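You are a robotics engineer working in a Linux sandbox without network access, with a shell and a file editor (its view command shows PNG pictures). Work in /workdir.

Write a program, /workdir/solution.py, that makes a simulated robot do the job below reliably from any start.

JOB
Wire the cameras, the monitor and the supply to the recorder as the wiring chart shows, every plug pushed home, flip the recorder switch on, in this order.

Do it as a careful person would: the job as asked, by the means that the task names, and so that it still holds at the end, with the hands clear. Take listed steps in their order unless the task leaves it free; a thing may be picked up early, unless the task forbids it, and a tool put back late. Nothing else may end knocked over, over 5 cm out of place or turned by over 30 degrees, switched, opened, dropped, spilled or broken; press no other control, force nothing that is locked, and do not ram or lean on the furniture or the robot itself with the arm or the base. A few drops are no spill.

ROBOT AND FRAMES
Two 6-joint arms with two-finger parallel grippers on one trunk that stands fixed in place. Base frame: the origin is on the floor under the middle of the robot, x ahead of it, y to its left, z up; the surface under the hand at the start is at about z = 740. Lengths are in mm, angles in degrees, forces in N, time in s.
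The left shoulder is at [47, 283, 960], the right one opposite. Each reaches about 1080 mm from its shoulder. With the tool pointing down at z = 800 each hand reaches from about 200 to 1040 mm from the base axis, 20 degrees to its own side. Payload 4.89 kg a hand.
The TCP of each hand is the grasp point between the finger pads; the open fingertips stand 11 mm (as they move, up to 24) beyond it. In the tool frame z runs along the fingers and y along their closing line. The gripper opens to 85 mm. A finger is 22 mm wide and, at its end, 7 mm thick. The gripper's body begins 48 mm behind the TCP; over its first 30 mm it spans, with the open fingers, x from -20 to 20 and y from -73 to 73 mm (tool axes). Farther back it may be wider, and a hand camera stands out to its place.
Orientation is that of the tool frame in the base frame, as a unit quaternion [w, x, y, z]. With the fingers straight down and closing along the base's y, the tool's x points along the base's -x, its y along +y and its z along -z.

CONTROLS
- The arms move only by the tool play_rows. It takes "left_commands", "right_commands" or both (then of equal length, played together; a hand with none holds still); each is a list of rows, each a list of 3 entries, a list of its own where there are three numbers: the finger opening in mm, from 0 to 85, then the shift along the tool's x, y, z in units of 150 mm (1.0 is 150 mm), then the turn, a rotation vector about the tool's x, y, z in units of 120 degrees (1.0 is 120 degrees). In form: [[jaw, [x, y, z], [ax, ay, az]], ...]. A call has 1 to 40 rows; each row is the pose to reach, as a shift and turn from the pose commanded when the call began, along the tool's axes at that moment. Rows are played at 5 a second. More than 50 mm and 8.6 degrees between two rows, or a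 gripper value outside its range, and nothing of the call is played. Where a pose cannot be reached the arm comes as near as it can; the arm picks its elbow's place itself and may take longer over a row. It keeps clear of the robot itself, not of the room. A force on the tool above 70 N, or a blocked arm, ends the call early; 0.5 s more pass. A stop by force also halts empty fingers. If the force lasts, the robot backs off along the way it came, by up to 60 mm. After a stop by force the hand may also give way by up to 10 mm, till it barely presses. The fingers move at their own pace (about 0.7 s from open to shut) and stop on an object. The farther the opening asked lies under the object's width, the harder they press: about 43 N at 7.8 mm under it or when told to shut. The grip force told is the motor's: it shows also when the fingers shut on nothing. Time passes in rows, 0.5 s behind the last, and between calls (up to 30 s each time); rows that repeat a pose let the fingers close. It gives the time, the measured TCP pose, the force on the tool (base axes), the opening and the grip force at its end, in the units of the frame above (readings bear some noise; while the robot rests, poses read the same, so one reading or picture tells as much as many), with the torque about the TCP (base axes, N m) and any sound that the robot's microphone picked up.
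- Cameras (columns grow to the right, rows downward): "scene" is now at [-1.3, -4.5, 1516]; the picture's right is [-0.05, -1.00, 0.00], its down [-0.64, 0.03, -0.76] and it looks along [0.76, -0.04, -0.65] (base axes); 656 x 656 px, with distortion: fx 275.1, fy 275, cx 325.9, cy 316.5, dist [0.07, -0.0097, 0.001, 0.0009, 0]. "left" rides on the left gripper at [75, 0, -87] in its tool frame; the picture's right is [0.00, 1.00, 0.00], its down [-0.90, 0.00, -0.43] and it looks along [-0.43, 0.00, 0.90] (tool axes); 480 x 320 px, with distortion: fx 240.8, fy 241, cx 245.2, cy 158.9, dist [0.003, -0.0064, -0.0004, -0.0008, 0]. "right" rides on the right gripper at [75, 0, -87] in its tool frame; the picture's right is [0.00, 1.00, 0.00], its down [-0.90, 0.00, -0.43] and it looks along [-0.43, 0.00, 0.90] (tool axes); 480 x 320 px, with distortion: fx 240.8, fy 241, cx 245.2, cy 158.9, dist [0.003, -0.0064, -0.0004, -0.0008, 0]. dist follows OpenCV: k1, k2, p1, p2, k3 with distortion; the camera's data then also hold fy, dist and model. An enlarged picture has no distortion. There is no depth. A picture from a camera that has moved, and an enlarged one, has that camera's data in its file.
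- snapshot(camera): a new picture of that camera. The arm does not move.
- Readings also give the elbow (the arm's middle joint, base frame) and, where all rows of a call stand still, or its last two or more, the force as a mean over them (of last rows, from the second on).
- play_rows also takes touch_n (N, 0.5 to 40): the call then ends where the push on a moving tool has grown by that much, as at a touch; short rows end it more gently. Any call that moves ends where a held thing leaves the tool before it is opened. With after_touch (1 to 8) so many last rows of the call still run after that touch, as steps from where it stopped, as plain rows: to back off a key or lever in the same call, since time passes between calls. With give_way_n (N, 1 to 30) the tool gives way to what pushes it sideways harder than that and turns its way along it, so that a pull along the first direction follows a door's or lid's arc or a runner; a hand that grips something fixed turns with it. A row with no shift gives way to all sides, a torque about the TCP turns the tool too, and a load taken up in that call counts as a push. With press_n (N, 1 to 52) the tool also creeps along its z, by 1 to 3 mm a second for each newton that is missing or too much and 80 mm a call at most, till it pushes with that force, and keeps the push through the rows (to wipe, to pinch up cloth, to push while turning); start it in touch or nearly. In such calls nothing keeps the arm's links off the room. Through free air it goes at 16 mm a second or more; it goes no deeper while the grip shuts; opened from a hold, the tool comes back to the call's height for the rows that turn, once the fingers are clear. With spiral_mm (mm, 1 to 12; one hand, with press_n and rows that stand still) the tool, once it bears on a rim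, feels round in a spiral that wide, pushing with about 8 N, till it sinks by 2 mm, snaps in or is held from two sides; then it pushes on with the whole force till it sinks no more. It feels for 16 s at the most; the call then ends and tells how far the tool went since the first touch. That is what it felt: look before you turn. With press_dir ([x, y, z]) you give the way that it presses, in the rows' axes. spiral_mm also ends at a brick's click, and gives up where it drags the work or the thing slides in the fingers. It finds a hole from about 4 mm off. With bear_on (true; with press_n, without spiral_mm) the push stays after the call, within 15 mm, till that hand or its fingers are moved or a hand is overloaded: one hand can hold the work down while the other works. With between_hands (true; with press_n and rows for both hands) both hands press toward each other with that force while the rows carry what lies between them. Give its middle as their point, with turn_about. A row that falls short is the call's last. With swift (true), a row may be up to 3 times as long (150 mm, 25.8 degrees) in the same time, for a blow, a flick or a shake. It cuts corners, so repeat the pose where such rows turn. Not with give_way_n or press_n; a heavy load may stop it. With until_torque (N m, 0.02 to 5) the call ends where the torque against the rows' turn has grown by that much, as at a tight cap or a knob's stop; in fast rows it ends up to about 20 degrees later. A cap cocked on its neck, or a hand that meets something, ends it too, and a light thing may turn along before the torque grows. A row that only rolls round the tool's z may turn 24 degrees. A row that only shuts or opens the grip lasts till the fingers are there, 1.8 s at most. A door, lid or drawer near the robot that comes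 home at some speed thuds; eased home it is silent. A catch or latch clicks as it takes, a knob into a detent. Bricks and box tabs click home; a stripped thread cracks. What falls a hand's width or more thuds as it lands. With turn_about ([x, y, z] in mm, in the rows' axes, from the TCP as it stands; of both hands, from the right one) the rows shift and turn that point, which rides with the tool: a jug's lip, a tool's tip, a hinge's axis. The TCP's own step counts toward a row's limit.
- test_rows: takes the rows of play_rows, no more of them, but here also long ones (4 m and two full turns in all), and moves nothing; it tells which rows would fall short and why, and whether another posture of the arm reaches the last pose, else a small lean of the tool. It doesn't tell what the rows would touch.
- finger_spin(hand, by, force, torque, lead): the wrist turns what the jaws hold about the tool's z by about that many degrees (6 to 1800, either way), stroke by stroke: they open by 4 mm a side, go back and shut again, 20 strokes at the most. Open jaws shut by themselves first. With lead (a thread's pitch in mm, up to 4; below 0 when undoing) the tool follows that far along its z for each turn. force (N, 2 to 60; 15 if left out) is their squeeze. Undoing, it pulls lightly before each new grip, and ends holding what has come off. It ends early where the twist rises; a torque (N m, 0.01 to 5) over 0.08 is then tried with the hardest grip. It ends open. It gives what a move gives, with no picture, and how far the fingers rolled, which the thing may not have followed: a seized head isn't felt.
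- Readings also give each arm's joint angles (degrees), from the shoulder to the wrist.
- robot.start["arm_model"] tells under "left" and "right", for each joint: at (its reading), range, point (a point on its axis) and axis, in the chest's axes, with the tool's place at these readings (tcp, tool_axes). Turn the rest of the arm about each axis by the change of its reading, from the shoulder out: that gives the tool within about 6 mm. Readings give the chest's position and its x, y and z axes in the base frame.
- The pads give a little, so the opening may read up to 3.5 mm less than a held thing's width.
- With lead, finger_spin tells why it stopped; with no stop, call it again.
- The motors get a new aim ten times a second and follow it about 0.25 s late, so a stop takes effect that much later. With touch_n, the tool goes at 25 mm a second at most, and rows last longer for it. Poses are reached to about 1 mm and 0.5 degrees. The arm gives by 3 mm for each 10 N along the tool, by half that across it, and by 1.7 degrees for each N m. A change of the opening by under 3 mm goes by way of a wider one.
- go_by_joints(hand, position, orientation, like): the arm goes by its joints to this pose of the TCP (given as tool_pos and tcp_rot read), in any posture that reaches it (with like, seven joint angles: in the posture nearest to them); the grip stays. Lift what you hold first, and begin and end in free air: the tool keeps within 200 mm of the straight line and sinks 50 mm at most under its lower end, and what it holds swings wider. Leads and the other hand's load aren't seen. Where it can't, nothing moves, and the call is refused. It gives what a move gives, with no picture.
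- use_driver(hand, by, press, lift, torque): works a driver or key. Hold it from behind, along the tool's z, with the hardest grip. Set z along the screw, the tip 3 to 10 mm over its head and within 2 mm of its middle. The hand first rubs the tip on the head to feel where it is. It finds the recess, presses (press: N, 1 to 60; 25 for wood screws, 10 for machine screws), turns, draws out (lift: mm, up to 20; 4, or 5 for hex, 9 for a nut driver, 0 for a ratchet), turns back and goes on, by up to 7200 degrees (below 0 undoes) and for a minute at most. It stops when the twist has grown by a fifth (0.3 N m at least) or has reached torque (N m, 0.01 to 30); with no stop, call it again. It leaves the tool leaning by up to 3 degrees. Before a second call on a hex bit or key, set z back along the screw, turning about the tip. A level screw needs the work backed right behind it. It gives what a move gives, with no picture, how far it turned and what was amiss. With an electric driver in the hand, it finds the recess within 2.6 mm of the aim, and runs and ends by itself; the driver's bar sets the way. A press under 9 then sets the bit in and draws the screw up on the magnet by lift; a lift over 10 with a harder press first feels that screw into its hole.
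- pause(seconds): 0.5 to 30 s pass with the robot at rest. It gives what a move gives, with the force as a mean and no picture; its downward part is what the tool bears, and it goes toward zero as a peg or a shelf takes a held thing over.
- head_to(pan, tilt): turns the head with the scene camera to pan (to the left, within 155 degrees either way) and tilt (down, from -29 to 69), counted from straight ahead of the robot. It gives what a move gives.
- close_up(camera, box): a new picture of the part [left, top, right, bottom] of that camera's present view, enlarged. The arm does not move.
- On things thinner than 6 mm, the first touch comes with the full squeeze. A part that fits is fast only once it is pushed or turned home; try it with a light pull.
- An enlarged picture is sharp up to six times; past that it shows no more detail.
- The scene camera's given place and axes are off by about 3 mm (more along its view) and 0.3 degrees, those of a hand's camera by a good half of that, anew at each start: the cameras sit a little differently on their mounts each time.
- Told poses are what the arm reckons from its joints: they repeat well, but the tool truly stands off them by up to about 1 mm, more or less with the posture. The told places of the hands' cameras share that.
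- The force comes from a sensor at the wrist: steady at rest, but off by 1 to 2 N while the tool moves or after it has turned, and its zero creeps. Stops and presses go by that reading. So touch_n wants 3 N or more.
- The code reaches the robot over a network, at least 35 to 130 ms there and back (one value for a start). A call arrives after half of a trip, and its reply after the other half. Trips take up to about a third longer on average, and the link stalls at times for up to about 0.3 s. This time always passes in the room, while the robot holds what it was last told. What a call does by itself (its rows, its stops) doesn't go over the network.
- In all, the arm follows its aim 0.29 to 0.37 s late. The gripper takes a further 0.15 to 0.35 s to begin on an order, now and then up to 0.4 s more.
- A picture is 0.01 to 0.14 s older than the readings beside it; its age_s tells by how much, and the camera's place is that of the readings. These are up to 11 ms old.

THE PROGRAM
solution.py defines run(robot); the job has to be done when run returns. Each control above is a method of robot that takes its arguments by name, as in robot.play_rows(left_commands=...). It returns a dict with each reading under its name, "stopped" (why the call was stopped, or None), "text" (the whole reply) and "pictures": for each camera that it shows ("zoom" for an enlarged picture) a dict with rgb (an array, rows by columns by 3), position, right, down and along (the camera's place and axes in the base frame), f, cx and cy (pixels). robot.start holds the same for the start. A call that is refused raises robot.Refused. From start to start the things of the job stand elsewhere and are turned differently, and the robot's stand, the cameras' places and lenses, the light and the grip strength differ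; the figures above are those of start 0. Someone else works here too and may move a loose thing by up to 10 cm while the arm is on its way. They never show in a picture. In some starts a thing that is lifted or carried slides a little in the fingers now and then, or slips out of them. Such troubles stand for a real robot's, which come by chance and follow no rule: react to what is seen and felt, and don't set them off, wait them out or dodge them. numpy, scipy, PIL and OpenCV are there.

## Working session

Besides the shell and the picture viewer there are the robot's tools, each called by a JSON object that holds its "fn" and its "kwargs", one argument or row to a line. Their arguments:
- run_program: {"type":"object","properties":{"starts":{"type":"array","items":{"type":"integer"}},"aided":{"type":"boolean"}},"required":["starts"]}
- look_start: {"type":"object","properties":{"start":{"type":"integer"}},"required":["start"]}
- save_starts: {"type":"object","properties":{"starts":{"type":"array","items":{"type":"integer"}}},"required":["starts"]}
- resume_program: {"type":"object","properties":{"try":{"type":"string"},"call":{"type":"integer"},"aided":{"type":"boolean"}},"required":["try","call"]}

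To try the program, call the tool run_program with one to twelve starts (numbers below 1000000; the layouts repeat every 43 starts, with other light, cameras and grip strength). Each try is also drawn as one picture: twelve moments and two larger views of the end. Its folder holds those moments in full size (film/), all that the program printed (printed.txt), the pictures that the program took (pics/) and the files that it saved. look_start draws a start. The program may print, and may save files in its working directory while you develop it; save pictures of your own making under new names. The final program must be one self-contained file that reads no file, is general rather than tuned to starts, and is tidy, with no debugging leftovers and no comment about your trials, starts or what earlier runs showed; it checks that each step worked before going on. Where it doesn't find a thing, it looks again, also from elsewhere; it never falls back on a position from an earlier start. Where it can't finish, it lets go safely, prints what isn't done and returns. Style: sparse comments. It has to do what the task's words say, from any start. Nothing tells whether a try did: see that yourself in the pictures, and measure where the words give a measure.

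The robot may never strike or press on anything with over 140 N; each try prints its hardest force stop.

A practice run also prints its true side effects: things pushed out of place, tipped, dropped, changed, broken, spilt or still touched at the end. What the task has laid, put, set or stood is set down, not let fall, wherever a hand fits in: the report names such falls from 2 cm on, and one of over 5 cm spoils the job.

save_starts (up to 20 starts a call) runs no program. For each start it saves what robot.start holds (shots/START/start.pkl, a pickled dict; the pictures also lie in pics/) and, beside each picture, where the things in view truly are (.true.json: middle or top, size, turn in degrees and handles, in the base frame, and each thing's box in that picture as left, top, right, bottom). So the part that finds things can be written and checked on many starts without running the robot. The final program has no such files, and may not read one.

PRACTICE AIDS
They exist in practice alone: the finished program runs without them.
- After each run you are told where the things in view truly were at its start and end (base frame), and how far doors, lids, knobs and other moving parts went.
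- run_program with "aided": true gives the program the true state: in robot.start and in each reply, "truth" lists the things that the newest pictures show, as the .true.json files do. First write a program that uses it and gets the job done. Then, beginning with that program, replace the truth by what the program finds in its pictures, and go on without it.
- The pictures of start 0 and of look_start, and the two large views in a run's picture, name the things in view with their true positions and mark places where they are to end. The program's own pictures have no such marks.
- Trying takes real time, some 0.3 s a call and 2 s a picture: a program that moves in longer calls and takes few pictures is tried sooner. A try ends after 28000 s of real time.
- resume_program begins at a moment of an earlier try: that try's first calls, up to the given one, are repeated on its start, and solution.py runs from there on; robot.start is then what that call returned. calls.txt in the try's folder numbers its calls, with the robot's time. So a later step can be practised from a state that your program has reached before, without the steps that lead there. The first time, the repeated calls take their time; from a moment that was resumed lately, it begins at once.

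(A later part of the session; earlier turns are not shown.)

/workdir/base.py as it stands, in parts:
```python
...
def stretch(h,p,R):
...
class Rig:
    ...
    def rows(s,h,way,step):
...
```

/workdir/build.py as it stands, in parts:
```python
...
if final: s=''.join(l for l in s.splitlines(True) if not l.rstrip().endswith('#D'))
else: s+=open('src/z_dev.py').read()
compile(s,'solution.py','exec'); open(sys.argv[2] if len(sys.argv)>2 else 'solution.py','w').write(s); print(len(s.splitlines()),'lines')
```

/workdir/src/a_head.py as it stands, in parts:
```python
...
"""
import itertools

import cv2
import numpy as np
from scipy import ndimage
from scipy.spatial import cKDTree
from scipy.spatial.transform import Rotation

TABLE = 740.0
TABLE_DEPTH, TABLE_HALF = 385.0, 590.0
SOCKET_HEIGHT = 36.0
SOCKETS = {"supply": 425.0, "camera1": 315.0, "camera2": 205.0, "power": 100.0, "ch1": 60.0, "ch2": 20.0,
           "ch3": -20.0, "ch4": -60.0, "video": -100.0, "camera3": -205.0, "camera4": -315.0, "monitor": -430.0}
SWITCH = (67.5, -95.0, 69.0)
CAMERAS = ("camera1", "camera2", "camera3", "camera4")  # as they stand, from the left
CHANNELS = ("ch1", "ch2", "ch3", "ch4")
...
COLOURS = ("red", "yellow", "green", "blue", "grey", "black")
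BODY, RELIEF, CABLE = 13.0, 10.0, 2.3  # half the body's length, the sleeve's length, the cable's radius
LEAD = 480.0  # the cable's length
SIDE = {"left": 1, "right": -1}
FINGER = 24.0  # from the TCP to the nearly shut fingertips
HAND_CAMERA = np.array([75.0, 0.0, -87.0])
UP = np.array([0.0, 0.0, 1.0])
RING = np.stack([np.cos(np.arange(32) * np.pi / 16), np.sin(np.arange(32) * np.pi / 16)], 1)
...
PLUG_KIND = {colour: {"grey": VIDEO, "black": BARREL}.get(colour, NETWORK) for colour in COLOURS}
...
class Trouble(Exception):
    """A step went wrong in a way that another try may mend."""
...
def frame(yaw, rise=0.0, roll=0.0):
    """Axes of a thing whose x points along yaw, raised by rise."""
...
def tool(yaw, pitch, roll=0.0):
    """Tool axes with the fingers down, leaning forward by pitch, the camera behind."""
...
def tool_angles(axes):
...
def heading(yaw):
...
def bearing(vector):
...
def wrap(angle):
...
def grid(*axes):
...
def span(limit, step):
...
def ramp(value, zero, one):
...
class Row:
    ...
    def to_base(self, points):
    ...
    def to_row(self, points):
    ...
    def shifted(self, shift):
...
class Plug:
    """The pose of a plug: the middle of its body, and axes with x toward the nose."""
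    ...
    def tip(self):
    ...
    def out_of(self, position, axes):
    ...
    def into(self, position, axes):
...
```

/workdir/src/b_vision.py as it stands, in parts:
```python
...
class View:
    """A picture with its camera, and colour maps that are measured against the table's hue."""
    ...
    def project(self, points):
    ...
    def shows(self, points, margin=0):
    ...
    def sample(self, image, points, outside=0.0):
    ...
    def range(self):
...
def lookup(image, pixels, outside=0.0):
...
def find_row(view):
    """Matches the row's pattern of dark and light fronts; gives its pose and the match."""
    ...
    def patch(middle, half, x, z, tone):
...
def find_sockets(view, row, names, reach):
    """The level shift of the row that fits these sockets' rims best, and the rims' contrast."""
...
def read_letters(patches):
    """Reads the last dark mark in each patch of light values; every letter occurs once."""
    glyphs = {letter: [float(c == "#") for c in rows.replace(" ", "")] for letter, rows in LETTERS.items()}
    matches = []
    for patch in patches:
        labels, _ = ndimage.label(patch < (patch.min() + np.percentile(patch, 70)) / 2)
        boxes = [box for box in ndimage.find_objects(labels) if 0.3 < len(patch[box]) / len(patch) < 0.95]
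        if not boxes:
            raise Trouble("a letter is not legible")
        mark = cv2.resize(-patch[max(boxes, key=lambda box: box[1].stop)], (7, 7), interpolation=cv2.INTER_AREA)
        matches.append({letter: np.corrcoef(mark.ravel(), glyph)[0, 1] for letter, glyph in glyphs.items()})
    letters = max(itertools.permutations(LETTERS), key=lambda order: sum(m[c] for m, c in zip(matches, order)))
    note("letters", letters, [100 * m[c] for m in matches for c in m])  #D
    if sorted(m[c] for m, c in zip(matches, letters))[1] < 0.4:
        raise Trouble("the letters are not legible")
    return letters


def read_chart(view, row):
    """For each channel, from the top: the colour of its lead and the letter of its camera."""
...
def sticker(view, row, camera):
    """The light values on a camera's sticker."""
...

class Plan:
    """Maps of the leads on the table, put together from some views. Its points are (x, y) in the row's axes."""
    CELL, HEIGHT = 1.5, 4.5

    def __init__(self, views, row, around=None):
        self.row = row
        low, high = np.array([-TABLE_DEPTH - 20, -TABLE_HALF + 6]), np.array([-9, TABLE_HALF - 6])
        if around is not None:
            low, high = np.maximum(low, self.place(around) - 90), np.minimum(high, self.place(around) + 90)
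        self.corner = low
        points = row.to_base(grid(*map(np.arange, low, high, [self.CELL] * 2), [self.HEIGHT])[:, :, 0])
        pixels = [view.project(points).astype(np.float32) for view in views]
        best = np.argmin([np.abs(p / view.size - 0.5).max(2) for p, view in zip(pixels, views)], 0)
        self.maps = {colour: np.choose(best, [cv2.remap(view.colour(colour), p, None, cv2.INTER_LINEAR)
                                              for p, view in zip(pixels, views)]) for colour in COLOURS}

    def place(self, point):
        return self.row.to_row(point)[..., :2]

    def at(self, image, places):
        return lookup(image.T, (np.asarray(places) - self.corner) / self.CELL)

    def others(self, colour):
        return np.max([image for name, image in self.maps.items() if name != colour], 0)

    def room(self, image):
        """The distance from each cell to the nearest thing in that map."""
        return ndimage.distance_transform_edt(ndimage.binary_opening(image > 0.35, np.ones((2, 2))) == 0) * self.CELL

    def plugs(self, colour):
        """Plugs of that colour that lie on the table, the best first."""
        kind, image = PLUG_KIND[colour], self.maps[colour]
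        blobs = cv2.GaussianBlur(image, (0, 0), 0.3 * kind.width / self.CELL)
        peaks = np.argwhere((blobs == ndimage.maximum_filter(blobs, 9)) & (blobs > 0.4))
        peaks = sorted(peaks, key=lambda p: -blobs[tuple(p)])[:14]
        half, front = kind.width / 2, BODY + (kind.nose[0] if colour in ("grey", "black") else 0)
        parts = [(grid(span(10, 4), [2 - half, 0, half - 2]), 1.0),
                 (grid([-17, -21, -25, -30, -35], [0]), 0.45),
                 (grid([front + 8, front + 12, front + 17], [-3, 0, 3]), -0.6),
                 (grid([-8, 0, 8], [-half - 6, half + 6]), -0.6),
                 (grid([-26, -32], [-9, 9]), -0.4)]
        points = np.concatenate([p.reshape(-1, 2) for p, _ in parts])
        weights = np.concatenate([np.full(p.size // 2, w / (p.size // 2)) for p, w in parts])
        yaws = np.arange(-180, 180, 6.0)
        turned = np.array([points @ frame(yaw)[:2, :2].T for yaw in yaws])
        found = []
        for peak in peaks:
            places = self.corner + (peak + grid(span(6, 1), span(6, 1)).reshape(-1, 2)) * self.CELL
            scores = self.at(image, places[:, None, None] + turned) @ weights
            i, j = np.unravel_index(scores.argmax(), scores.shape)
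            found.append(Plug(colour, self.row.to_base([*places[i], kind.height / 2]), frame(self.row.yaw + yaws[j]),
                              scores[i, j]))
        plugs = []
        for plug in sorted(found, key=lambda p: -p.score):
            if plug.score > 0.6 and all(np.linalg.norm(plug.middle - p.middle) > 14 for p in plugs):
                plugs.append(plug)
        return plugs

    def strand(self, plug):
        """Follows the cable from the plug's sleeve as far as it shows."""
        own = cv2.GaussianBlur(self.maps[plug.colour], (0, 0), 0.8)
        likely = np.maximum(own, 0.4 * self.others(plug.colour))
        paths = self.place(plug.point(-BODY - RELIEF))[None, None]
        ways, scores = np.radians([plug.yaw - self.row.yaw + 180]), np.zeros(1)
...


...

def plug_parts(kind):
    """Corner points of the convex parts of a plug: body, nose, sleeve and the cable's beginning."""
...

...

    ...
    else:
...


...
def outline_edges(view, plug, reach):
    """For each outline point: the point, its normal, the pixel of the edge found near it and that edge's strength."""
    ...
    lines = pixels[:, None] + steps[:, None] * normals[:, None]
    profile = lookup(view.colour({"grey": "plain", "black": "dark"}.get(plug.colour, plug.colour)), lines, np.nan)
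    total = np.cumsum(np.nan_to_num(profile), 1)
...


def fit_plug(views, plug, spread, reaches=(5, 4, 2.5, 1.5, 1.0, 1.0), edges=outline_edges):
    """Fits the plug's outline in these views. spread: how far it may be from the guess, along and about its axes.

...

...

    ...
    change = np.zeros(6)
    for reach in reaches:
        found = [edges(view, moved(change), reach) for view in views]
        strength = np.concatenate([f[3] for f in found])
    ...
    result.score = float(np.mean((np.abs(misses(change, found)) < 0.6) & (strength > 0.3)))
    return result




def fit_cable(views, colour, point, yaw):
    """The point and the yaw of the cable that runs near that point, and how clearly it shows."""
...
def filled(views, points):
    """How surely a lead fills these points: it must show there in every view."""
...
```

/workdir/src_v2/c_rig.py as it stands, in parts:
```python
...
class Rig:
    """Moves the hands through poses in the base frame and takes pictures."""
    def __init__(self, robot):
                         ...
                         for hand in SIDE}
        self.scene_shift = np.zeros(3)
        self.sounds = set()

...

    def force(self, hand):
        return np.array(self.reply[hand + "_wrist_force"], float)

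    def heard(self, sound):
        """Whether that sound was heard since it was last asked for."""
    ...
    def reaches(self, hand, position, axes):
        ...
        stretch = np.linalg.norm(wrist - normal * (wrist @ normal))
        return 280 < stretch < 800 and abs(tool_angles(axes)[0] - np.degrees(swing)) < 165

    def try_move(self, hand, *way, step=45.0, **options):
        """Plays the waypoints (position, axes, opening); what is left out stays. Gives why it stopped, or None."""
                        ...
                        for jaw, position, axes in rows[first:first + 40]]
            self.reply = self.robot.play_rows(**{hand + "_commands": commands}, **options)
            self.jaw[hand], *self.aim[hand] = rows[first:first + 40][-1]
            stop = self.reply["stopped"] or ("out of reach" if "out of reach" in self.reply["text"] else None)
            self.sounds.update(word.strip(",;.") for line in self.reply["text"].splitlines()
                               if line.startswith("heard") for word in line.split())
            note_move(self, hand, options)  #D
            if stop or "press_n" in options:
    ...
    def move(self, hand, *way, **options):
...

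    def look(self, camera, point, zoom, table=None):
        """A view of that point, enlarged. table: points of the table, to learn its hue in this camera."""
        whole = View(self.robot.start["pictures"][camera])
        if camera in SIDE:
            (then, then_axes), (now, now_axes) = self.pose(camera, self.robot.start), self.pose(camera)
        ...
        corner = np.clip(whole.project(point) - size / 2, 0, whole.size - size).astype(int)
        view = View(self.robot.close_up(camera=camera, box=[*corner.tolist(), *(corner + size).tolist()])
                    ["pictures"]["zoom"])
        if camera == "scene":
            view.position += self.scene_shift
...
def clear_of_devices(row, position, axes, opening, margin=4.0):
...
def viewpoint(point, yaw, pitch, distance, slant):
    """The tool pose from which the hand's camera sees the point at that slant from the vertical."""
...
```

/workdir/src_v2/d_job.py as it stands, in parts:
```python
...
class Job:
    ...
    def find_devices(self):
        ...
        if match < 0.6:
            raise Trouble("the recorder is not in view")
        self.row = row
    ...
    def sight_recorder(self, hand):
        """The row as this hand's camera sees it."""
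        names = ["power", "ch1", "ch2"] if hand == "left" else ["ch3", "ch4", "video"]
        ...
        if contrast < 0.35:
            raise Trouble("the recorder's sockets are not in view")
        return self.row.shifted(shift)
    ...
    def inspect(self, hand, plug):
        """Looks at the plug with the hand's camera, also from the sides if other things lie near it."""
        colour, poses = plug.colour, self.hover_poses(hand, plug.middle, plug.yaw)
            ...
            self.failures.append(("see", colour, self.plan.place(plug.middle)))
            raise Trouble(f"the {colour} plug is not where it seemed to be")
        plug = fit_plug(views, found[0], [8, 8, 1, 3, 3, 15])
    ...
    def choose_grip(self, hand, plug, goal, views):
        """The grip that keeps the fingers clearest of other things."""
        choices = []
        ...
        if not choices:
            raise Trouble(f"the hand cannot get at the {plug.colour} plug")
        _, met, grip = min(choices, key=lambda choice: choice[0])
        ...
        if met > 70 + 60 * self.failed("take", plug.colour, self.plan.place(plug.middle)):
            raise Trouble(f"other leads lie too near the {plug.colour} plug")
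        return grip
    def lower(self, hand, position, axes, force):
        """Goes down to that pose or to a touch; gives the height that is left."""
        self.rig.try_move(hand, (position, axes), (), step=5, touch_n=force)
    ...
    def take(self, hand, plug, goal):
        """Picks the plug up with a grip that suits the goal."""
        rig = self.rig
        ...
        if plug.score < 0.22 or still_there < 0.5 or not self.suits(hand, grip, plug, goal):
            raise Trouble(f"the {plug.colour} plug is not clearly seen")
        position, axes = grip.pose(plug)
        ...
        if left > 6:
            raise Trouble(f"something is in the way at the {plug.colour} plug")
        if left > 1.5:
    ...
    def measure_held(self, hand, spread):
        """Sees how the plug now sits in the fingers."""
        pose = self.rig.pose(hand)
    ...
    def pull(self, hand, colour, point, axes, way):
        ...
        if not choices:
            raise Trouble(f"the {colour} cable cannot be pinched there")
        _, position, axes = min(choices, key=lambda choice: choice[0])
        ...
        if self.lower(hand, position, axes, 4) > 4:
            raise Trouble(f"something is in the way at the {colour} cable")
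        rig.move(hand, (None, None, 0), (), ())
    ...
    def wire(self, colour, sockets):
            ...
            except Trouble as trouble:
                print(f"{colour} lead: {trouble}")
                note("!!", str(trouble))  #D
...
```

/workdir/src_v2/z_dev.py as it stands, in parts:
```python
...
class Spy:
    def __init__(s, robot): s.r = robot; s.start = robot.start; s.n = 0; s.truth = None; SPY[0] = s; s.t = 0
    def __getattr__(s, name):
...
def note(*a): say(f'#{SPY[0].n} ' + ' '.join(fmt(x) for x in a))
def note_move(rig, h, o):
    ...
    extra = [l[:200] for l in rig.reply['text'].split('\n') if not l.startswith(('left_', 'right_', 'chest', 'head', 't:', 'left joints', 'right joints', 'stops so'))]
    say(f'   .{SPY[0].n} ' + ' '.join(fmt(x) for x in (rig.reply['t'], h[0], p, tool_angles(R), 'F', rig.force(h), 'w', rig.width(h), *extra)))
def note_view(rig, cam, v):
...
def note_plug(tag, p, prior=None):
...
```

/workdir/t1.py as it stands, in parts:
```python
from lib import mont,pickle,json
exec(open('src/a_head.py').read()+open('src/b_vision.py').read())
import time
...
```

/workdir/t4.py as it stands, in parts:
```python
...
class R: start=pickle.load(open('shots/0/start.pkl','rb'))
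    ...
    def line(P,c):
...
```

```bash
cd /workdir && python - <<'E'
s=open('src/b_vision.py').read()
a=s.index('class Plan:'); b=s.index('    def plugs(self, colour):')
s=s[:a]+'''class Plan:
    """Maps of the leads on the table, put together from some views. Its places are (x, y) in the row's axes."""
    CELL, HEIGHT = 1.5, 4.5

    def __init__(self, views, row, around=None):
        self.views, self.row, self.rooms = views, row, {}
        low, high = np.array([2 - TABLE_DEPTH, 6 - TABLE_HALF]), np.array([-9, TABLE_HALF - 6])
        if around is not None:
            low, high = np.maximum(low, self.place(around) - 90), np.minimum(high, self.place(around) + 90)
        self.corner = low
        points = row.to_base(grid(*map(np.arange, low, high, [self.CELL] * 2), [self.HEIGHT])[:, :, 0])
        pixels = [view.project(points).astype(np.float32) for view in views]
        best = np.argmin([np.abs(p / view.size - 0.5).max(2) for p, view in zip(pixels, views)], 0)
        self.maps = {colour: np.choose(best, [cv2.remap(view.colour(colour), p, None, cv2.INTER_LINEAR)
                                              for p, view in zip(pixels, views)]) for colour in COLOURS}

    def place(self, point):
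        return self.row.to_row(point)[..., :2]

    def apparent_place(self, point):
        """Where a point above the table shows in the maps."""
        eye = self.views[0].position
        return self.place(eye + (point - eye) * (eye[2] - TABLE - self.HEIGHT) / (eye[2] - point[2]))

    def at(self, image, places, outside=0.0):
        return lookup(image.T, (np.asarray(places) - self.corner) / self.CELL, outside)

    def room(self, colours, places):
        """The distance from these places to the nearest of those leads, up to 99."""
        key = frozenset(colours)
        if key not in self.rooms:
            taken = np.zeros(self.maps["red"].shape, bool)
            for colour in colours:
                taken |= ndimage.binary_opening(self.maps[colour] > 0.35, np.ones((2, 2)))
            self.rooms[key] = np.minimum(cv2.distanceTransform(np.uint8(~taken), cv2.DIST_L2, 5) * self.CELL, 99)
        return self.at(self.rooms[key], places, 99)

    def fill(self, plug):
        """The share of that plug's body that shows in its colour."""
        view = min(self.views, key=lambda view: np.abs(view.project(plug.middle) / view.size - 0.5).max())
        points = plug.middle + grid(span(10, 2), span(4, 2), [4]) @ plug.axes.T
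        return view.sample(view.colour(BODY_MAP[plug.colour]), points).mean()

'''+s[b:]
a=s.index('    def strand(self, plug):'); b=s.index('def plug_parts')
s=s[:a]+'''    def follow(self, colour, start, yaw, length):
        """Places along that cable, a step apart, from the start on as far as it shows."""
        others = np.max([image for name, image in self.maps.items() if name != colour], 0)
        likely = np.maximum(cv2.GaussianBlur(self.maps[colour], (0, 0), 0.8), 0.4 * others)
        paths, ways, scores = start[None, None], np.radians([yaw]), np.zeros(1)
        turns = np.radians(span(30, 6))
        for _ in range(int(length / Strand.STEP)):
            ways = (ways[:, None] + turns).ravel()
            parents = np.repeat(np.arange(len(paths)), len(turns))
            ends = paths[parents, -1] + Strand.STEP * np.stack([np.cos(ways), np.sin(ways)], 1)
            scores = (scores[:, None] - 2.5 * turns ** 2).ravel() + self.at(likely, ends)
            order = np.argsort(-scores)
            keys = np.column_stack([ends / 1.5, ways / 0.15]).round()[order]
            keep = order[np.sort(np.unique(keys, axis=0, return_index=True)[1])[:120]]
            paths, ways, scores = np.concatenate([paths[parents[keep]], ends[keep, None]], 1), ways[keep], scores[keep]
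        return paths[0, :max(np.cumsum(self.at(likely, paths[0]) - 0.3).argmax() + 1, 3)]

    def strand(self, plug):
        start = self.place(plug.point(-BODY - RELIEF))
        return Strand(self, plug, self.follow(plug.colour, start, plug.yaw - self.row.yaw + 180, 0.8 * LEAD))


class Strand:
    """A piece of cable from a plug's sleeve on, and the leads that lie across it or across the plug."""
    STEP = 6.0

    def __init__(self, plan, plug, places):
        self.places, self.runs = places, self.STEP * np.arange(len(places))
        self.yaws = bearing(-np.gradient(ndimage.gaussian_filter1d(places, 1.0, axis=0, mode="nearest"), axis=0))
        runs = np.arange(-2 * BODY - RELIEF - plug.kind.nose[0], self.runs[-1], 1.0)
        fine = np.column_stack([np.interp(runs, np.append(runs[0], self.runs), values)
                                for values in np.vstack([plan.place(plug.tip()), places]).T])
        seen = {name: plan.at(image, fine) for name, image in plan.maps.items()}
        self.seen = np.interp(self.runs, runs, seen[plug.colour])
        self.covers = []
        for name, other in seen.items():
            labels, count = ndimage.label((other > 0.45) & (other > seen[plug.colour] + 0.2))
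            for part in (np.flatnonzero(labels == n + 1) for n in range(count)):
                ring = fine[part[len(part) // 2]] + np.linspace(9, 16, 3)[:, None, None] * RING
                aside = np.linalg.norm(ring[:, :, None] - fine, axis=3).min(2) > 4.5
                if len(part) > 1 and (plan.at(plan.maps[name], ring) * aside).max(1).mean() > 0.4:
                    self.covers.append((runs[part[-1]], name, fine[part[-1]]))

    def under(self, colours, within=LIFTED):
        """Those of these leads that lie across the piece next to the plug."""
        return {name for run, name, _ in self.covers if name in colours and run < within}


'''+s[b:]
s=s.replace('view.colour({"grey": "plain", "black": "dark"}.get(plug.colour, plug.colour))','view.colour(BODY_MAP[plug.colour])')
s=s.replace('''    return result




def fit_cable''','''    return result


def fit_cable''')
s=s.replace('def fit_plug(views, plug, spread, reaches=(5, 4, 2.5, 1.5, 1.0, 1.0), edges=outline_edges):','def fit_plug(views, plug, spread, first_reach=5):')
s=s.replace('''    for reach in reaches:
        found = [edges(view,''','''    for reach in (first_reach, 4, 2.5, 1.5, 1.0, 1.0):
        found = [outline_edges(view,''')
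s=s.replace('''        boxes = [box for box in ndimage.find_objects(labels) if 0.3 < len(patch[box]) / len(patch) < 0.95]
''','''        boxes = [box for box in ndimage.find_objects(labels)
                 if 0.3 < len(patch[box]) / len(patch) < 0.95 and patch[box].shape[1] > 0.4 * len(patch[box])]
''')
open('src/b_vision.py','w').write(s)

s=open('src/a_head.py').read()
s=s.replace('from scipy.spatial import cKDTree\n','').replace('import itertools\n','import itertools\nfrom collections import Counter\nfrom functools import partial\n')
s=s.replace('''LEAD = 480.0  # the cable's length
''','''LEAD = 480.0  # the cable's length
LIFTED = 300.0  # how much of it leaves the table when a plug is carried
BODY_MAP = {colour: {"grey": "plain", "black": "dark"}.get(colour, colour) for colour in COLOURS}
''')
open('src/a_head.py','w').write(s)

s=open('src/c_rig.py').read()
s=s.replace('''        self.scene_shift = np.zeros(3)
''','''        self.wholes = {camera: View(picture) for camera, picture in robot.start["pictures"].items()}
        self.scene_shift = np.zeros(3)
''')
s=s.replace('''        whole = View(self.robot.start["pictures"][camera])
''','''        whole = self.wholes[camera]
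''')
s=s.replace('''    def heard(self, sound):''','''    def holds(self, hand):
        return self.jaw[hand] == 0 and self.width(hand) > 1.5

    def listen(self, reply):
        self.sounds.update(word.strip(",;.") for line in reply["text"].splitlines() if line.startswith("heard")
                           for word in line.split())
        return reply

    def heard(self, sound):''')
s=s.replace('''            self.reply = self.robot.play_rows(**{hand + "_commands": commands}, **options)
''','''            try:
                self.reply = self.listen(self.robot.play_rows(**{hand + "_commands": commands}, **options))
            except self.robot.Refused as refusal:
                return f"was refused a move ({refusal})"
''')
s=s.replace('''            self.sounds.update(word.strip(",;.") for line in self.reply["text"].splitlines()
                               if line.startswith("heard") for word in line.split())
''','')
s=s.replace('''        view = View(self.robot.close_up(camera=camera, box=[*corner.tolist(), *(corner + size).tolist()])
                    ["pictures"]["zoom"])
''','''        reply = self.listen(self.robot.close_up(camera=camera, box=[*corner.tolist(), *(corner + size).tolist()]))
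        view = View(reply["pictures"]["zoom"])
''')
s=s.replace('''    def look(self, camera''','''    def whole_scene(self):
        self.wholes["scene"] = View(self.robot.snapshot(camera="scene")["pictures"]["scene"])
        return self.wholes["scene"]

    def look(self, camera''')
s=s.replace('''        return 280 < stretch < 800 and abs(tool_angles(axes)[0] - np.degrees(swing)) < 165
''','''        return (280 < stretch < 800 and abs(tool_angles(axes)[0] - np.degrees(swing)) < 165
                and SIDE[hand] * position[1] > 170 - PARKED[1] and np.hypot(*position[:2]) > 290)
''')
s=s.replace('''    def force(self, hand):
        return np.array(self.reply[hand + "_wrist_force"], float)

''','')
open('src/c_rig.py','w').write(s)
s=open('src/a_head.py').read()
s=s.replace('''FINGER = 24.0''','''PARKED = np.array([540.0, 530.0, 1000.0])  # the left hand's place out of the scene camera's way
FINGER = 24.0''')
open('src/a_head.py','w').write(s)
s=open('src/z_dev.py').read()
s=s.replace("s.start = robot.start;","s.start = robot.start; s.Refused = getattr(robot, 'Refused', KeyError);").replace("rig.force(h)","np.array(rig.reply[h + '_wrist_force'])")
open('src/z_dev.py','w').write(s)
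E
rm src/d_job.py
cat > src/d_plan.py <<'E'


# ---------------------------------------------------------------- planning

class Grip:
    """How a plug is taken: the tool's lean, where the fingertips sit along and above it, and the gap a side."""

    def __init__(self, pitch, along=-1.5, lift=0.0, gap=7.0):
        self.pitch, self.along, self.lift, self.gap = pitch, along, lift, gap

    def opening(self, plug):
        return plug.kind.width + 2 * self.gap

    def pose(self, plug):
        pitch = self.pitch + (plug.rise if abs(plug.rise) > 4 else 0.0)
        axes = tool(plug.yaw, pitch)
        tips = plug.point(self.along)
        tips[2] = self.lift + max(TABLE + 1.2 + 11 * abs(np.sin(np.radians(pitch))),
                                  tips[2] - plug.kind.height / 2 + 11 * np.sin(np.radians(self.pitch)))
        return tips - FINGER * axes[:, 2], axes

    def held(self, plug):
        return plug.into(*self.pose(plug))


def holding(held, plug):
    """The tool pose that brings the held plug to that plug's pose."""
    axes = plug.axes @ held.axes.T
    return plug.middle - axes @ held.middle, axes


def obstruction(views, position, axes, width, opening):
    """How much of other things (mm3) the fingers would meet on their way down and shut."""
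    sides = np.arange(width / 2 + 2.2, opening / 2 + 7, 1.5)
    points = grid(span(11.25, 1.5), np.append(sides, -sides), [FINGER]).reshape(-1, 3)
    weights = np.where(np.abs(points[:, 1]) > opening / 2 + 3.5, 0.4, 1.0)
    heights = np.arange(2.5, 40, 1.5)
    columns = (position + points @ axes.T)[:, None] + heights[:, None] * UP
    return 1.5 ** 3 * (filled(views, columns) * np.where(heights > 16, 0.5, 1.0)).sum(1) @ weights


def dragged(joints, links, paths):
    """Where a chain comes to lie when a hand draws it along each path, the hand's last place first."""
    chain = np.repeat(np.vstack([joints[0], joints])[:, None], len(paths), 1)
    for hand in subdivided(np.moveaxis(paths, 1, 0), 16):
        chain[0], height = hand[:, :2], hand[:, 2:].sum(1)
        leash = np.sqrt(links[0] ** 2 - height ** 2) - 0.12 * height
        for n, link in enumerate([leash, *links[1:]]):
            gap = chain[n + 1] - chain[n]
            chain[n + 1] = chain[n] + gap * np.minimum(1, link / (np.hypot(*gap.T) + 1e-6))[:, None]
    return chain


def subdivided(points, parts):
    return np.concatenate([np.linspace(a, b, parts + 1)[1:] for a, b in zip(points, points[1:])])


def path_lengths(paths):
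    return np.linalg.norm(np.diff(paths, axis=1), axis=2).sum(1)


def awkwardness(places, room, yaws=0.0):
    """How hard a plug would be to take at these places: 0 for easy, 1 and more for hard."""
    x, y = np.moveaxis(places, -1, 0)
    return (ramp(room, 34, 8) + 1.5 * ramp(x, -80, -35) + ramp(np.abs(wrap(yaws)), 100, 140)
            + 3 * ramp(-x, TABLE_DEPTH - 70, TABLE_DEPTH - 25) + 3 * ramp(np.abs(y), TABLE_HALF - 70, TABLE_HALF - 35))


class End:
    """A loose plug with the cable behind it, its socket, and the place of the lead's other plug."""

    def __init__(self, plug, place, strand, socket, other):
        self.plug, self.colour, self.place, self.strand, self.socket = plug, plug.colour, place, strand, socket
        self.other = strand.places[-1] if other is None else other


class Planner:
    """Chooses the next move from the last look at the table.

    A plug must not be lifted while a wired lead lies across its cable, or it would pull that lead out;
    it is first drawn free along the table.
    """
    CARRY = 56.0  # height of a plug before the sockets: over those that are in

    def __init__(self, rig):
        self.rig = rig
        self.row, self.rows, self.plan = None, {}, None  # rows: the row as each hand's camera sees it
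        self.wired = {}  # socket: colour
        self.mishaps = []  # what went wrong, with which lead, where

    def count(self, what, colour, place=None):
        return sum(w == what and c == colour and (place is None or np.linalg.norm(p - place) < 22)
                   for w, c, p in self.mishaps)

    def other_leads(self, colour):
        """The other leads: those with a plug in a socket, and the loose ones."""
        wired = set(self.wired.values()) - {colour}
        return wired, set(COLOURS) - wired - {colour}

    def anchor(self, colour):
        """Where that lead's cable leaves a plug that is in its socket, or None."""
        return next((np.array([-2 * BODY - RELIEF, SOCKETS[socket], SOCKET_HEIGHT])
                     for socket in self.wired if self.wired[socket] == colour), None)

    def fits(self, hand, position, axes, opening):
        return self.rig.reaches(hand, position, axes) and clear_of_devices(self.row, position, axes, opening)

    def placed(self, colour, place, yaw=0.0, height=None):
        height = PLUG_KIND[colour].height / 2 if height is None else height
        return Plug(colour, self.row.to_base([*place, height]), frame(self.row.yaw + yaw))

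    def seated(self, colour, socket, gap=None, hand=None):
        """The plug's pose with its nose that far before the socket, or else home."""
        row = self.rows.get(hand, self.row)
        out = 0.0 if gap is None else PLUG_KIND[colour].nose[0] + gap
        return Plug(colour, row.socket(socket) - (BODY + out) * row.ahead, row.axes)

    def hover_poses(self, hand, point, yaw):
        """Poses from which the hand's camera looks down on the point: from above, then from the sides."""
        def best(shifts):
            poses = ((position + shift * heading(yaw + 90), axes) for shift in shifts for pitch in (0, 10, 20, 30)
                     for distance in (205, 250)
                     for position, axes in [viewpoint(point, yaw, pitch, distance, pitch + 13)])
            return next((pose for pose in poses if self.fits(hand, *pose, 60)), None)

        above = best([0])
        return above and [pose for pose in (above, best([100, 60]), best([-100, -60])) if pose]

    def suits(self, hand, grip, plug, goal):
        """Whether that hand can take the plug with that grip and bring it to the goal."""
        position, axes = grip.pose(plug)
        there, there_axes = holding(grip.held(plug), goal)
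        return (all(self.fits(hand, position + z * UP, axes, grip.opening(plug)) for z in (0, 55))
                and all(self.rig.reaches(hand, there + z * UP, there_axes) for z in (0, 25))
                and clear_of_devices(self.row, there, there_axes, plug.kind.width, 0))

    def best_hand(self, plug, goal):
        """The hand that brings the plug to the goal with the least lean, and that lean."""
        hands = sorted(SIDE, key=lambda hand: -SIDE[hand] * (plug.middle[1] + goal.middle[1]))
        return next(((hand, pitch) for pitch in (12, 18, 24, 30) for hand in hands
                     if self.suits(hand, Grip(pitch), plug, goal) and self.hover_poses(hand, plug.middle, plug.yaw)),
                    (None, None))

    def free_places(self, colour, wanted):
        """Places at which a plug could be laid down, the best first."""
        places = grid(np.arange(-330, -60, 6), span(TABLE_HALF - 70, 6))
        cost = (np.linalg.norm(places - wanted, axis=2)
                + 400 * awkwardness(places, self.plan.room(set(COLOURS) - {colour}, places)))
        if self.anchor(colour) is not None:
            cost += 20 * np.maximum(np.linalg.norm(places - self.anchor(colour)[:2], axis=2) - 0.85 * LEAD, 0)
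        best = np.flatnonzero(cost == ndimage.minimum_filter(cost, 3))
        return places.reshape(-1, 2)[best[np.argsort(cost.ravel()[best])]]

    def loose_plugs(self, colour, count):
        """The plugs of that lead that lie on the table, from left to right; doubtful ones if there are no others."""
        plugs = []
        for plug in self.plan.plugs(colour):
            x, y = self.plan.place(plug.middle)
            at_socket = x > -45 and any(c == colour and abs(y - SOCKETS[s]) < 30 for s, c in self.wired.items())
            plug.score -= 0.3 * at_socket + 0.2 * self.count("missing", colour, (x, y))
            if plug.score > 0.65 and self.plan.place(plug.tip())[0] < 8:
                plugs.append(plug)
        plugs.sort(key=lambda plug: -plug.score)
        note("loose", colour, [(*self.plan.place(p.middle), p.yaw, 100 * p.score) for p in plugs[:4]])  #D
        plugs = [plug for plug in plugs[:count] if plug.score > 0.85] or plugs[:1]
        return sorted(plugs, key=lambda plug: -self.plan.place(plug.middle)[1])

    def ends(self, colour, sockets):
        """The lead's loose ends, the one that leads the way first."""
        free = sorted((s for s in sockets if s not in self.wired), key=lambda s: -SOCKETS[s])
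        plugs = self.loose_plugs(colour, len(free))
        places = [self.plan.place(plug.middle) for plug in plugs]
        if plugs and np.mean([SOCKETS[s] for s in free]) < np.mean(places, 0)[1]:
            free, plugs, places = free[::-1], plugs[::-1], places[::-1]
        others = [self.anchor(colour)[:2]] if len(free) == 1 else places[::-1] if len(plugs) == 2 else [None]
        ends = [End(plug, place, self.plan.strand(plug), socket, other)
                for plug, place, socket, other in zip(plugs, places, free, others)]
        return ends or ([self.hidden_end(colour, free[0])] if len(free) == 1 else [])

    def hidden_end(self, colour, socket):
        """For a plug that doesn't show: a stand-in, straight on from where its cable is last seen."""
        anchor = self.anchor(colour)
        places = self.plan.follow(colour, self.plan.apparent_place(self.row.to_base(anchor)), 180, LEAD)
        yaw = bearing(places[-1] - places[-3])
        runs = np.arange(Strand.STEP, LEAD - Strand.STEP * len(places), Strand.STEP)
        places = np.vstack([places, places[-1] + runs[:, None] * heading(yaw)[:2]])[::-1]
        place = places[0] + (BODY + RELIEF) * heading(yaw)[:2]
        plug = self.placed(colour, place, yaw)
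        return End(plug, place, Strand(self.plan, plug, places), socket, anchor[:2])

    def next_lead(self, leads, tries):
        """The first lead of the order in which the fewest plugs are lifted from under a lead or buried under one."""
        ends = {colour: self.ends(colour, sockets) for colour, sockets in leads.items()}

        def harm(first, then):
            low, high = sorted(SOCKETS[s] for s in leads[first])
            middle, half = [0, (low + high) / 2], [290 - 0.28 * (high - low), (high - low) / 2 + 10]
            inside = [np.linalg.norm((np.vstack([end.place, end.strand.places[:30]]) - middle) / half, axis=1) < 1
                      for end in ends[then]]
            return (sum(0.6 * part.any() + 0.5 * part.mean() for part in inside)
                    + sum(1.3 for end in ends[first] if end.strand.under({then})))

        harms = {pair: harm(*pair) for pair in itertools.permutations(leads, 2)}
        note("order", [(a[0] + b[0], h) for (a, b), h in harms.items() if h])  #D
        return min(itertools.permutations(leads),
                   key=lambda order: sum(harms[pair] for pair in itertools.combinations(order, 2))
                   + 0.4 * tries[order[0]] - 3 * (order[0] in self.wired.values()) + 5 * (not ends[order[0]]))[0]

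    def ties(self, end):
        """The wired leads that keep this plug from being lifted."""
        wired, _ = self.other_leads(end.colour)
        return end.strand.under(wired) or (wired if self.count("tied", end.colour, end.place) else set())

    def route(self, end, goal):
        """Ways (x, y, height) for a carried plug, the best first, and whether each drags the lead's other plug.

        They rise high, so that the cable is peeled off the table and comes to lie on top of the other leads.
        """
        start, last, anchor = end.place, self.plan.place(goal.middle), self.anchor(end.colour)
        turn = last[1] - 140 * heading(goal.yaw - self.row.yaw)[1]
        shapes = grid([230, 150, 90], [-230, -170, -300], [0, 70 * np.sign(last[1] - start[1])]).reshape(-1, 3)
        paths = np.array([[(*start, 45), (lane, start[1], height), (lane, turn + beyond, 0.87 * height),
                           (*last, self.CARRY)] for height, lane, beyond in shapes])
        cost = np.abs(shapes - [230, -230, 0]) @ [1 / 70, 1 / 300, 1 / 300]
        if anchor is not None:
            away = paths[:, 1:3] - anchor
            paths[:, 1:3] = anchor + away * np.minimum(1, (LEAD - 80) / np.linalg.norm(away, axis=2, keepdims=True))
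            return [(paths[n], False) for n in np.argsort(cost)]
        other = dragged([end.other], [LEAD + 10], paths)[1]
        moved = ramp(np.linalg.norm(other - end.other, axis=1), 0, 40)
        cost += moved * awkwardness(other, self.plan.room(set(COLOURS) - {end.colour}, other))
        return [(paths[n], moved[n] > 0) for n in np.argsort(cost)]

    def plan_take(self, end):
        """The hand that takes the plug and its goal: the socket, or a place where the other hand can go on."""
        home = self.seated(end.colour, end.socket)
        hand, _ = self.best_hand(end.plug, home)
        if hand:
            return hand, home, True
        yaw = 45 * np.sign(SOCKETS[end.socket] - end.place[1])
        for place in self.free_places(end.colour, [-300, -self.row.origin[1]])[:12]:
            spot = self.placed(end.colour, place, yaw)
            hand, _ = self.best_hand(end.plug, spot)
            if hand and np.linalg.norm(place - end.place) > 40 and self.best_hand(spot, home)[0]:
                return hand, spot, False
        return None

    def pinches(self, end, longest):
        """Clear points of the cable, as (cost, index on the strand): the best one of each stretch."""
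        plan, strand, colour = self.plan, end.strand, end.colour
        wired, loose = self.other_leads(colour)
        pads = grid(span(15, 3), [-17, -14, -11, -8, -5.5, 5.5, 8, 11, 14, 17]).reshape(-1, 2)
        points = np.array([place + pads @ frame(yaw)[:2, :2].T for place, yaw in zip(strand.places, strand.yaws)])
        cost = (strand.runs / 600 + 12 * plan.at(np.max(list(plan.maps.values()), 0), points).mean(1)
                + 4 * ramp(strand.seen, 0.6, 0.2) + 2 * ramp(plan.room(wired, strand.places), 26, 12)
                + ramp(plan.room(loose, strand.places), 22, 10)
                + [1.5 * self.count("pinch", colour, place) for place in strand.places]
                + 9 * ((strand.runs < 10) | (strand.runs > longest) | (strand.places[:, 0] < 18 - TABLE_DEPTH)))
        best = (first + cost[first:first + 5].argmin() for first in range(0, len(cost), 5))
        return [(cost[n], n) for n in best if cost[n] < 6]

    def pull_ways(self, end, n):
        """Ways for a hand that has pinched the cable at that index, as (cost, path, turn of the hand)."""
        plan, strand, colour = self.plan, end.strand, end.colour
        place, run, yaw, anchor = strand.places[n], strand.runs[n], strand.yaws[n], self.anchor(colour)
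        wired, loose = self.other_leads(colour)
        ties = self.ties(end) | strand.under(wired, LEAD)
        firsts = [place - step * heading(way)[:2] for way in (yaw, 0) for step in (25, 90, 160)]
        lasts = grid(np.arange(-360, -100, 32), place[1] + span(400, 40)).reshape(-1, 2)
        paths = np.array([[place, np.clip(first, [-460, 30 - TABLE_HALF], [-60, TABLE_HALF - 30]), last]
                          for first in firsts for last in lasts if abs(last[1]) < TABLE_HALF - 30])
        joints = np.vstack([strand.places[n:3:-8], end.place]) if n > 3 else np.vstack([place, end.place])
        near = dragged(joints[1:], np.linalg.norm(np.diff(joints, axis=0), axis=1), paths)
        joints = np.vstack([strand.places[n + 8::8], end.other])
        links = np.full(len(joints), 8 * Strand.STEP)
        links[-1] = LEAD + BODY + RELIEF - run - links[:-1].sum()
        far = dragged(joints, links, paths)
        plugs = near[-1]
        lifted = subdivided(np.concatenate([near[::-1], far[1:-1][:max(0, int((LIFTED - run) / links[0]))]]), 8)
        track = subdivided(np.moveaxis(paths, 1, 0), 70)
        own = np.linalg.norm(subdivided(far, 4) - plugs, axis=2).min(0)

        def meets(colours, places, gap=3.5):
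            return (plan.room(colours, places) < gap).any(0)

        cost = (2 * awkwardness(plugs, plan.room(wired | loose, plugs), bearing(plugs - near[-2]))
                + 3 * meets(ties, lifted) + 0.4 * meets(wired, lifted) + 0.5 * meets(loose, lifted)
                + 6 * meets(ties, track) + 0.5 * meets(wired, track) + 0.5 * meets(loose, track, 8)
                + 0.6 * ramp(own, 28, 8) + 1.5 * ramp(np.linalg.norm(far[-1] - plugs, axis=1), 50, 25)
                + 3 * (np.linalg.norm(plugs - end.place, axis=1) < 40) + path_lengths(paths) / 900)
        if anchor is None:
            moved = ramp(np.linalg.norm(far[-1] - end.other, axis=1), 0, 40)
            cost += 0.7 * moved * awkwardness(far[-1], plan.room(wired | loose, far[-1]))
        else:
            cost += 12 * (np.linalg.norm(paths[:, 1:] - anchor[:2], axis=2).max(1) > LEAD - run - 25)
        turns = wrap(bearing(near[1] - near[0]) - yaw)
        return [(cost[k], paths[k], turns[k]) for k in np.argsort(cost)[:40] if cost[k] < 12]

    def plan_pull(self, end, roll=0.0):
        """The cost, the hand and the tool's poses (at the pinch, then on) for drawing the plug to a free place."""
        ways = sorted(((pinch + cost, n, path, turn) for pinch, n in self.pinches(end, 25 if roll else LEAD - 80)
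                       for cost, path, turn in self.pull_ways(end, n)), key=lambda way: way[0])
        for cost, n, path, turn in ways:
            point, yaw = self.row.to_base([*path[0], CABLE]), end.strand.yaws[n]
            for hand, flip, pitch in itertools.product(sorted(SIDE, key=lambda hand: -SIDE[hand] * point[1]),
                                                       (0, 180) if abs(yaw) < 110 else (180, 0), (0, 10, 20)):
                first = wrap(self.row.yaw + yaw + flip)
                last = np.clip(first + turn, -120, 120)
                poses = [(self.row.to_base([*place, 0]) - FINGER * axes[:, 2], axes) for place, axes in
                         zip(path, (tool(first, pitch), tool(first, pitch), tool(last, pitch, -roll if flip else roll)))]
                if (all(self.fits(hand, position + z * UP, axes, 15) for position, axes in poses for z in (0, 40))
                        and self.hover_poses(hand, point, first)):
                    return cost, hand, poses
        return None
E
cat > src/e_job.py <<'E'


# ---------------------------------------------------------------- the job

class Job(Planner):
    FRONT = 24.0  # gap at which the socket shows beyond the nose
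    TUG = 7.0  # pull at which a carried lead counts as caught
    TRIES = 18  # moves for one lead

    def __init__(self, robot):
        super().__init__(Rig(robot))
        self.busy = set(SIDE)  # the hands that are not parked
        self.table = None  # points on the table
        self.offsets = {hand: [] for hand in SIDE}  # how far to its left a hand's camera sees a held plug
        self.held = None  # the held plug's pose in the tool's axes
        self.fills = {}  # how well a wired plug showed when it was last found home
        self.tries = Counter()
        self.switched_on = False

    # ------------------------------------------------------------ looking

    def park(self, hands):
        for hand in sorted(hands):
            home = PARKED * [1, SIDE[hand], 1]
            way = [(home, tool(0, 0))]
            if self.row is not None:
                home[0] = min(home[0], self.row.origin[0] - 200)
                x, y, z = self.row.to_row(self.rig.pose(hand)[0])
                way[:0] = [(self.row.to_base([x, y, max(z, 110)]),), (self.row.to_base([min(x, -170), y, max(z, 170)]),)]
            self.rig.move(hand, *way)
            self.busy.discard(hand)

    def use(self, hand):
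        self.park(self.busy - {hand})
        self.busy.add(hand)

    def survey(self):
        self.park(self.busy)
        self.plan = Plan([self.rig.look("scene", self.row.to_base([-200, y, 0]), 4, self.table)
                          for y in (420, 0, -420)], self.row)

    def find_devices(self, distance):
        rig = self.rig
        self.park(self.busy)
        row, match = find_row(rig.whole_scene())
        if match < 0.6:
            raise Trouble("the recorder is not in view")
        self.row = row
        self.table = row.to_base(grid(np.arange(-350, -20, 8), span(560, 8), [0]).reshape(-1, 3))
        self.rows = {hand: self.sight_recorder(hand, distance) for hand in SIDE}
        rig.scene_shift = np.mean([r.origin for r in self.rows.values()], 0) - row.origin
        self.row = row.shifted(rig.scene_shift)
        note("row", match, row.origin, row.yaw, [(r.origin, r.yaw) for r in self.rows.values()])  #D
        self.park(self.busy)
        view = rig.look("scene", self.row.to_base([-150, 0, 0]), 4, self.table)
        shift, contrast = find_sockets(view, self.row, ["power", *CHANNELS, "video"], 12)
        note("scene", shift, contrast)  #D
        if contrast < 0.3:
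            raise Trouble("the recorder's sockets are not in view")
        rig.scene_shift = rig.scene_shift - shift

    def sight_recorder(self, hand, distance):
        """The row as this hand's camera sees it."""
        names = ["power", "ch1", "ch2"] if hand == "left" else ["ch3", "ch4", "video"]
        point = self.row.socket(names[1])
        poses = [viewpoint(point, self.row.yaw, pitch, distance, 42) for pitch in (18, 25, 32)]
        self.use(hand)
        self.rig.move(hand, (*next((p for p in poses if self.rig.reaches(hand, *p)), poses[-1]), 85), ())
        self.rig.look(hand, point, 1, self.table)
        shift, contrast = find_sockets(self.rig.look(hand, point, 2.6), self.row, names, 17)
        if contrast < 0.35:
            raise Trouble("the recorder's sockets are not in view")
        return self.row.shifted(shift)

    def read_wiring(self, zoom):
        """The stages of the wiring, each with its leads and their two sockets."""
        look, row = self.rig.look, self.row
        channels = list(read_chart(look("scene", row.to_base([227, -40, 135]), zoom), row))
        views = [look("scene", row.to_base([0, y, 35]), 6) for y in (235, -285)]
        cameras = dict(zip(read_letters([sticker(views[n // 2], row, c) for n, c in enumerate(CAMERAS)]), CAMERAS))
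        print("chart:", ", ".join(f"CH {n} {colour} to camera {letter}" for n, (colour, letter) in enumerate(channels, 1)))
        return [{colour: (channel, cameras[letter]) for channel, (colour, letter) in zip(CHANNELS, channels)},
                {"grey": ("video", "monitor")}, {"black": ("power", "supply")}]

    def get_ready(self):
        """Finds the devices and reads the chart, if need be with the head and the hands elsewhere."""
        for head, distance, zoom in ((None, 185, 5), ((0, 42), 215, 4), ((8, 36), 165, 4), ((-8, 48), 185, 3.3)):
            try:
                if head:
                    self.rig.robot.head_to(pan=head[0], tilt=head[1])
                self.find_devices(distance)
                return self.read_wiring(zoom)
            except Trouble as trouble:
                print(trouble)
        raise Trouble("the devices or the chart could not be made out")

    def look_down(self, hand, point, pose):
        self.use(hand)
        x, y, z = self.row.to_row(pose[0])
        self.rig.move(hand, (self.row.to_base([min(x, -170), y, z + 30]), pose[1], 60), pose, ())
        return self.rig.look(hand, point, 1.7, self.table)

    def look_aside(self, hand, point, poses):
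        views = []
        for pose in poses[1:]:
            self.rig.move(hand, poses[0], pose, ())
            views.append(self.rig.look(hand, point, 2.3))
        self.rig.move(hand, poses[0])
        return views

    def inspect(self, hand, end):
        """Looks at the plug with the hand's camera, also from the sides if other things lie near it."""
        plug, colour = end.plug, end.colour
        poses = self.hover_poses(hand, plug.middle, plug.yaw)
        views = [self.look_down(hand, plug.middle, poses[0])]
        plan = Plan(views, self.row, plug.middle)
        found = [p for p in plan.plugs(colour) if np.linalg.norm(p.middle - plug.middle) < 32
                 and abs(wrap(p.yaw - plug.yaw)) < 45]
        if not found:
            self.mishaps.append(("missing", colour, end.place))
            raise Trouble(f"the {colour} plug is not where it seemed to be")
        if (not self.ties(end) and self.count("tied", colour) < 3
                and plan.strand(found[0]).under(self.other_leads(colour)[0], 50)):
            self.mishaps.append(("tied", colour, end.place))
            raise Trouble(f"a wired lead lies across the {colour} plug")
        plug = fit_plug(views, found[0], [8, 8, 1, 3, 3, 15])
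        note_plug("above", plug)  #D
        sides = np.arange(plug.kind.width / 2 + 3, 32, 1.5)
        beside = grid(span(33, 1.5), np.append(sides, -sides), [-3])
        if filled(views, plug.middle + beside @ plug.axes.T).mean() < 0.004 and plug.score > 0.4:
            return plug, views, [4, 4, 1, 3, 3, 8]
        views += self.look_aside(hand, plug.middle, poses)
        back = (views[0].position - plug.middle) / (views[0].position - plug.middle)[2]
        fits = [fit_plug(views, Plug(colour, plug.middle + z * back, plug.axes), [5, 5, 3, 12, 10, 10]) for z in (0, 6, 13)]
        plug = max(fits, key=lambda p: p.score)
        note_plug("aside", plug)  #D
        return plug, views, [3, 3, 1.5, 6, 5, 6]

    # ------------------------------------------------------------ taking and laying down

    def lower(self, hand, position, axes, force):
        """Goes down to that pose or to a touch; gives the height that is left."""
        self.rig.try_move(hand, (position, axes), (), step=5, touch_n=force)
        return self.rig.pose(hand)[0][2] - position[2]

    def offset(self, hand):
        return np.median(self.offsets[hand] or [0.0])

    def let_go(self, hand):
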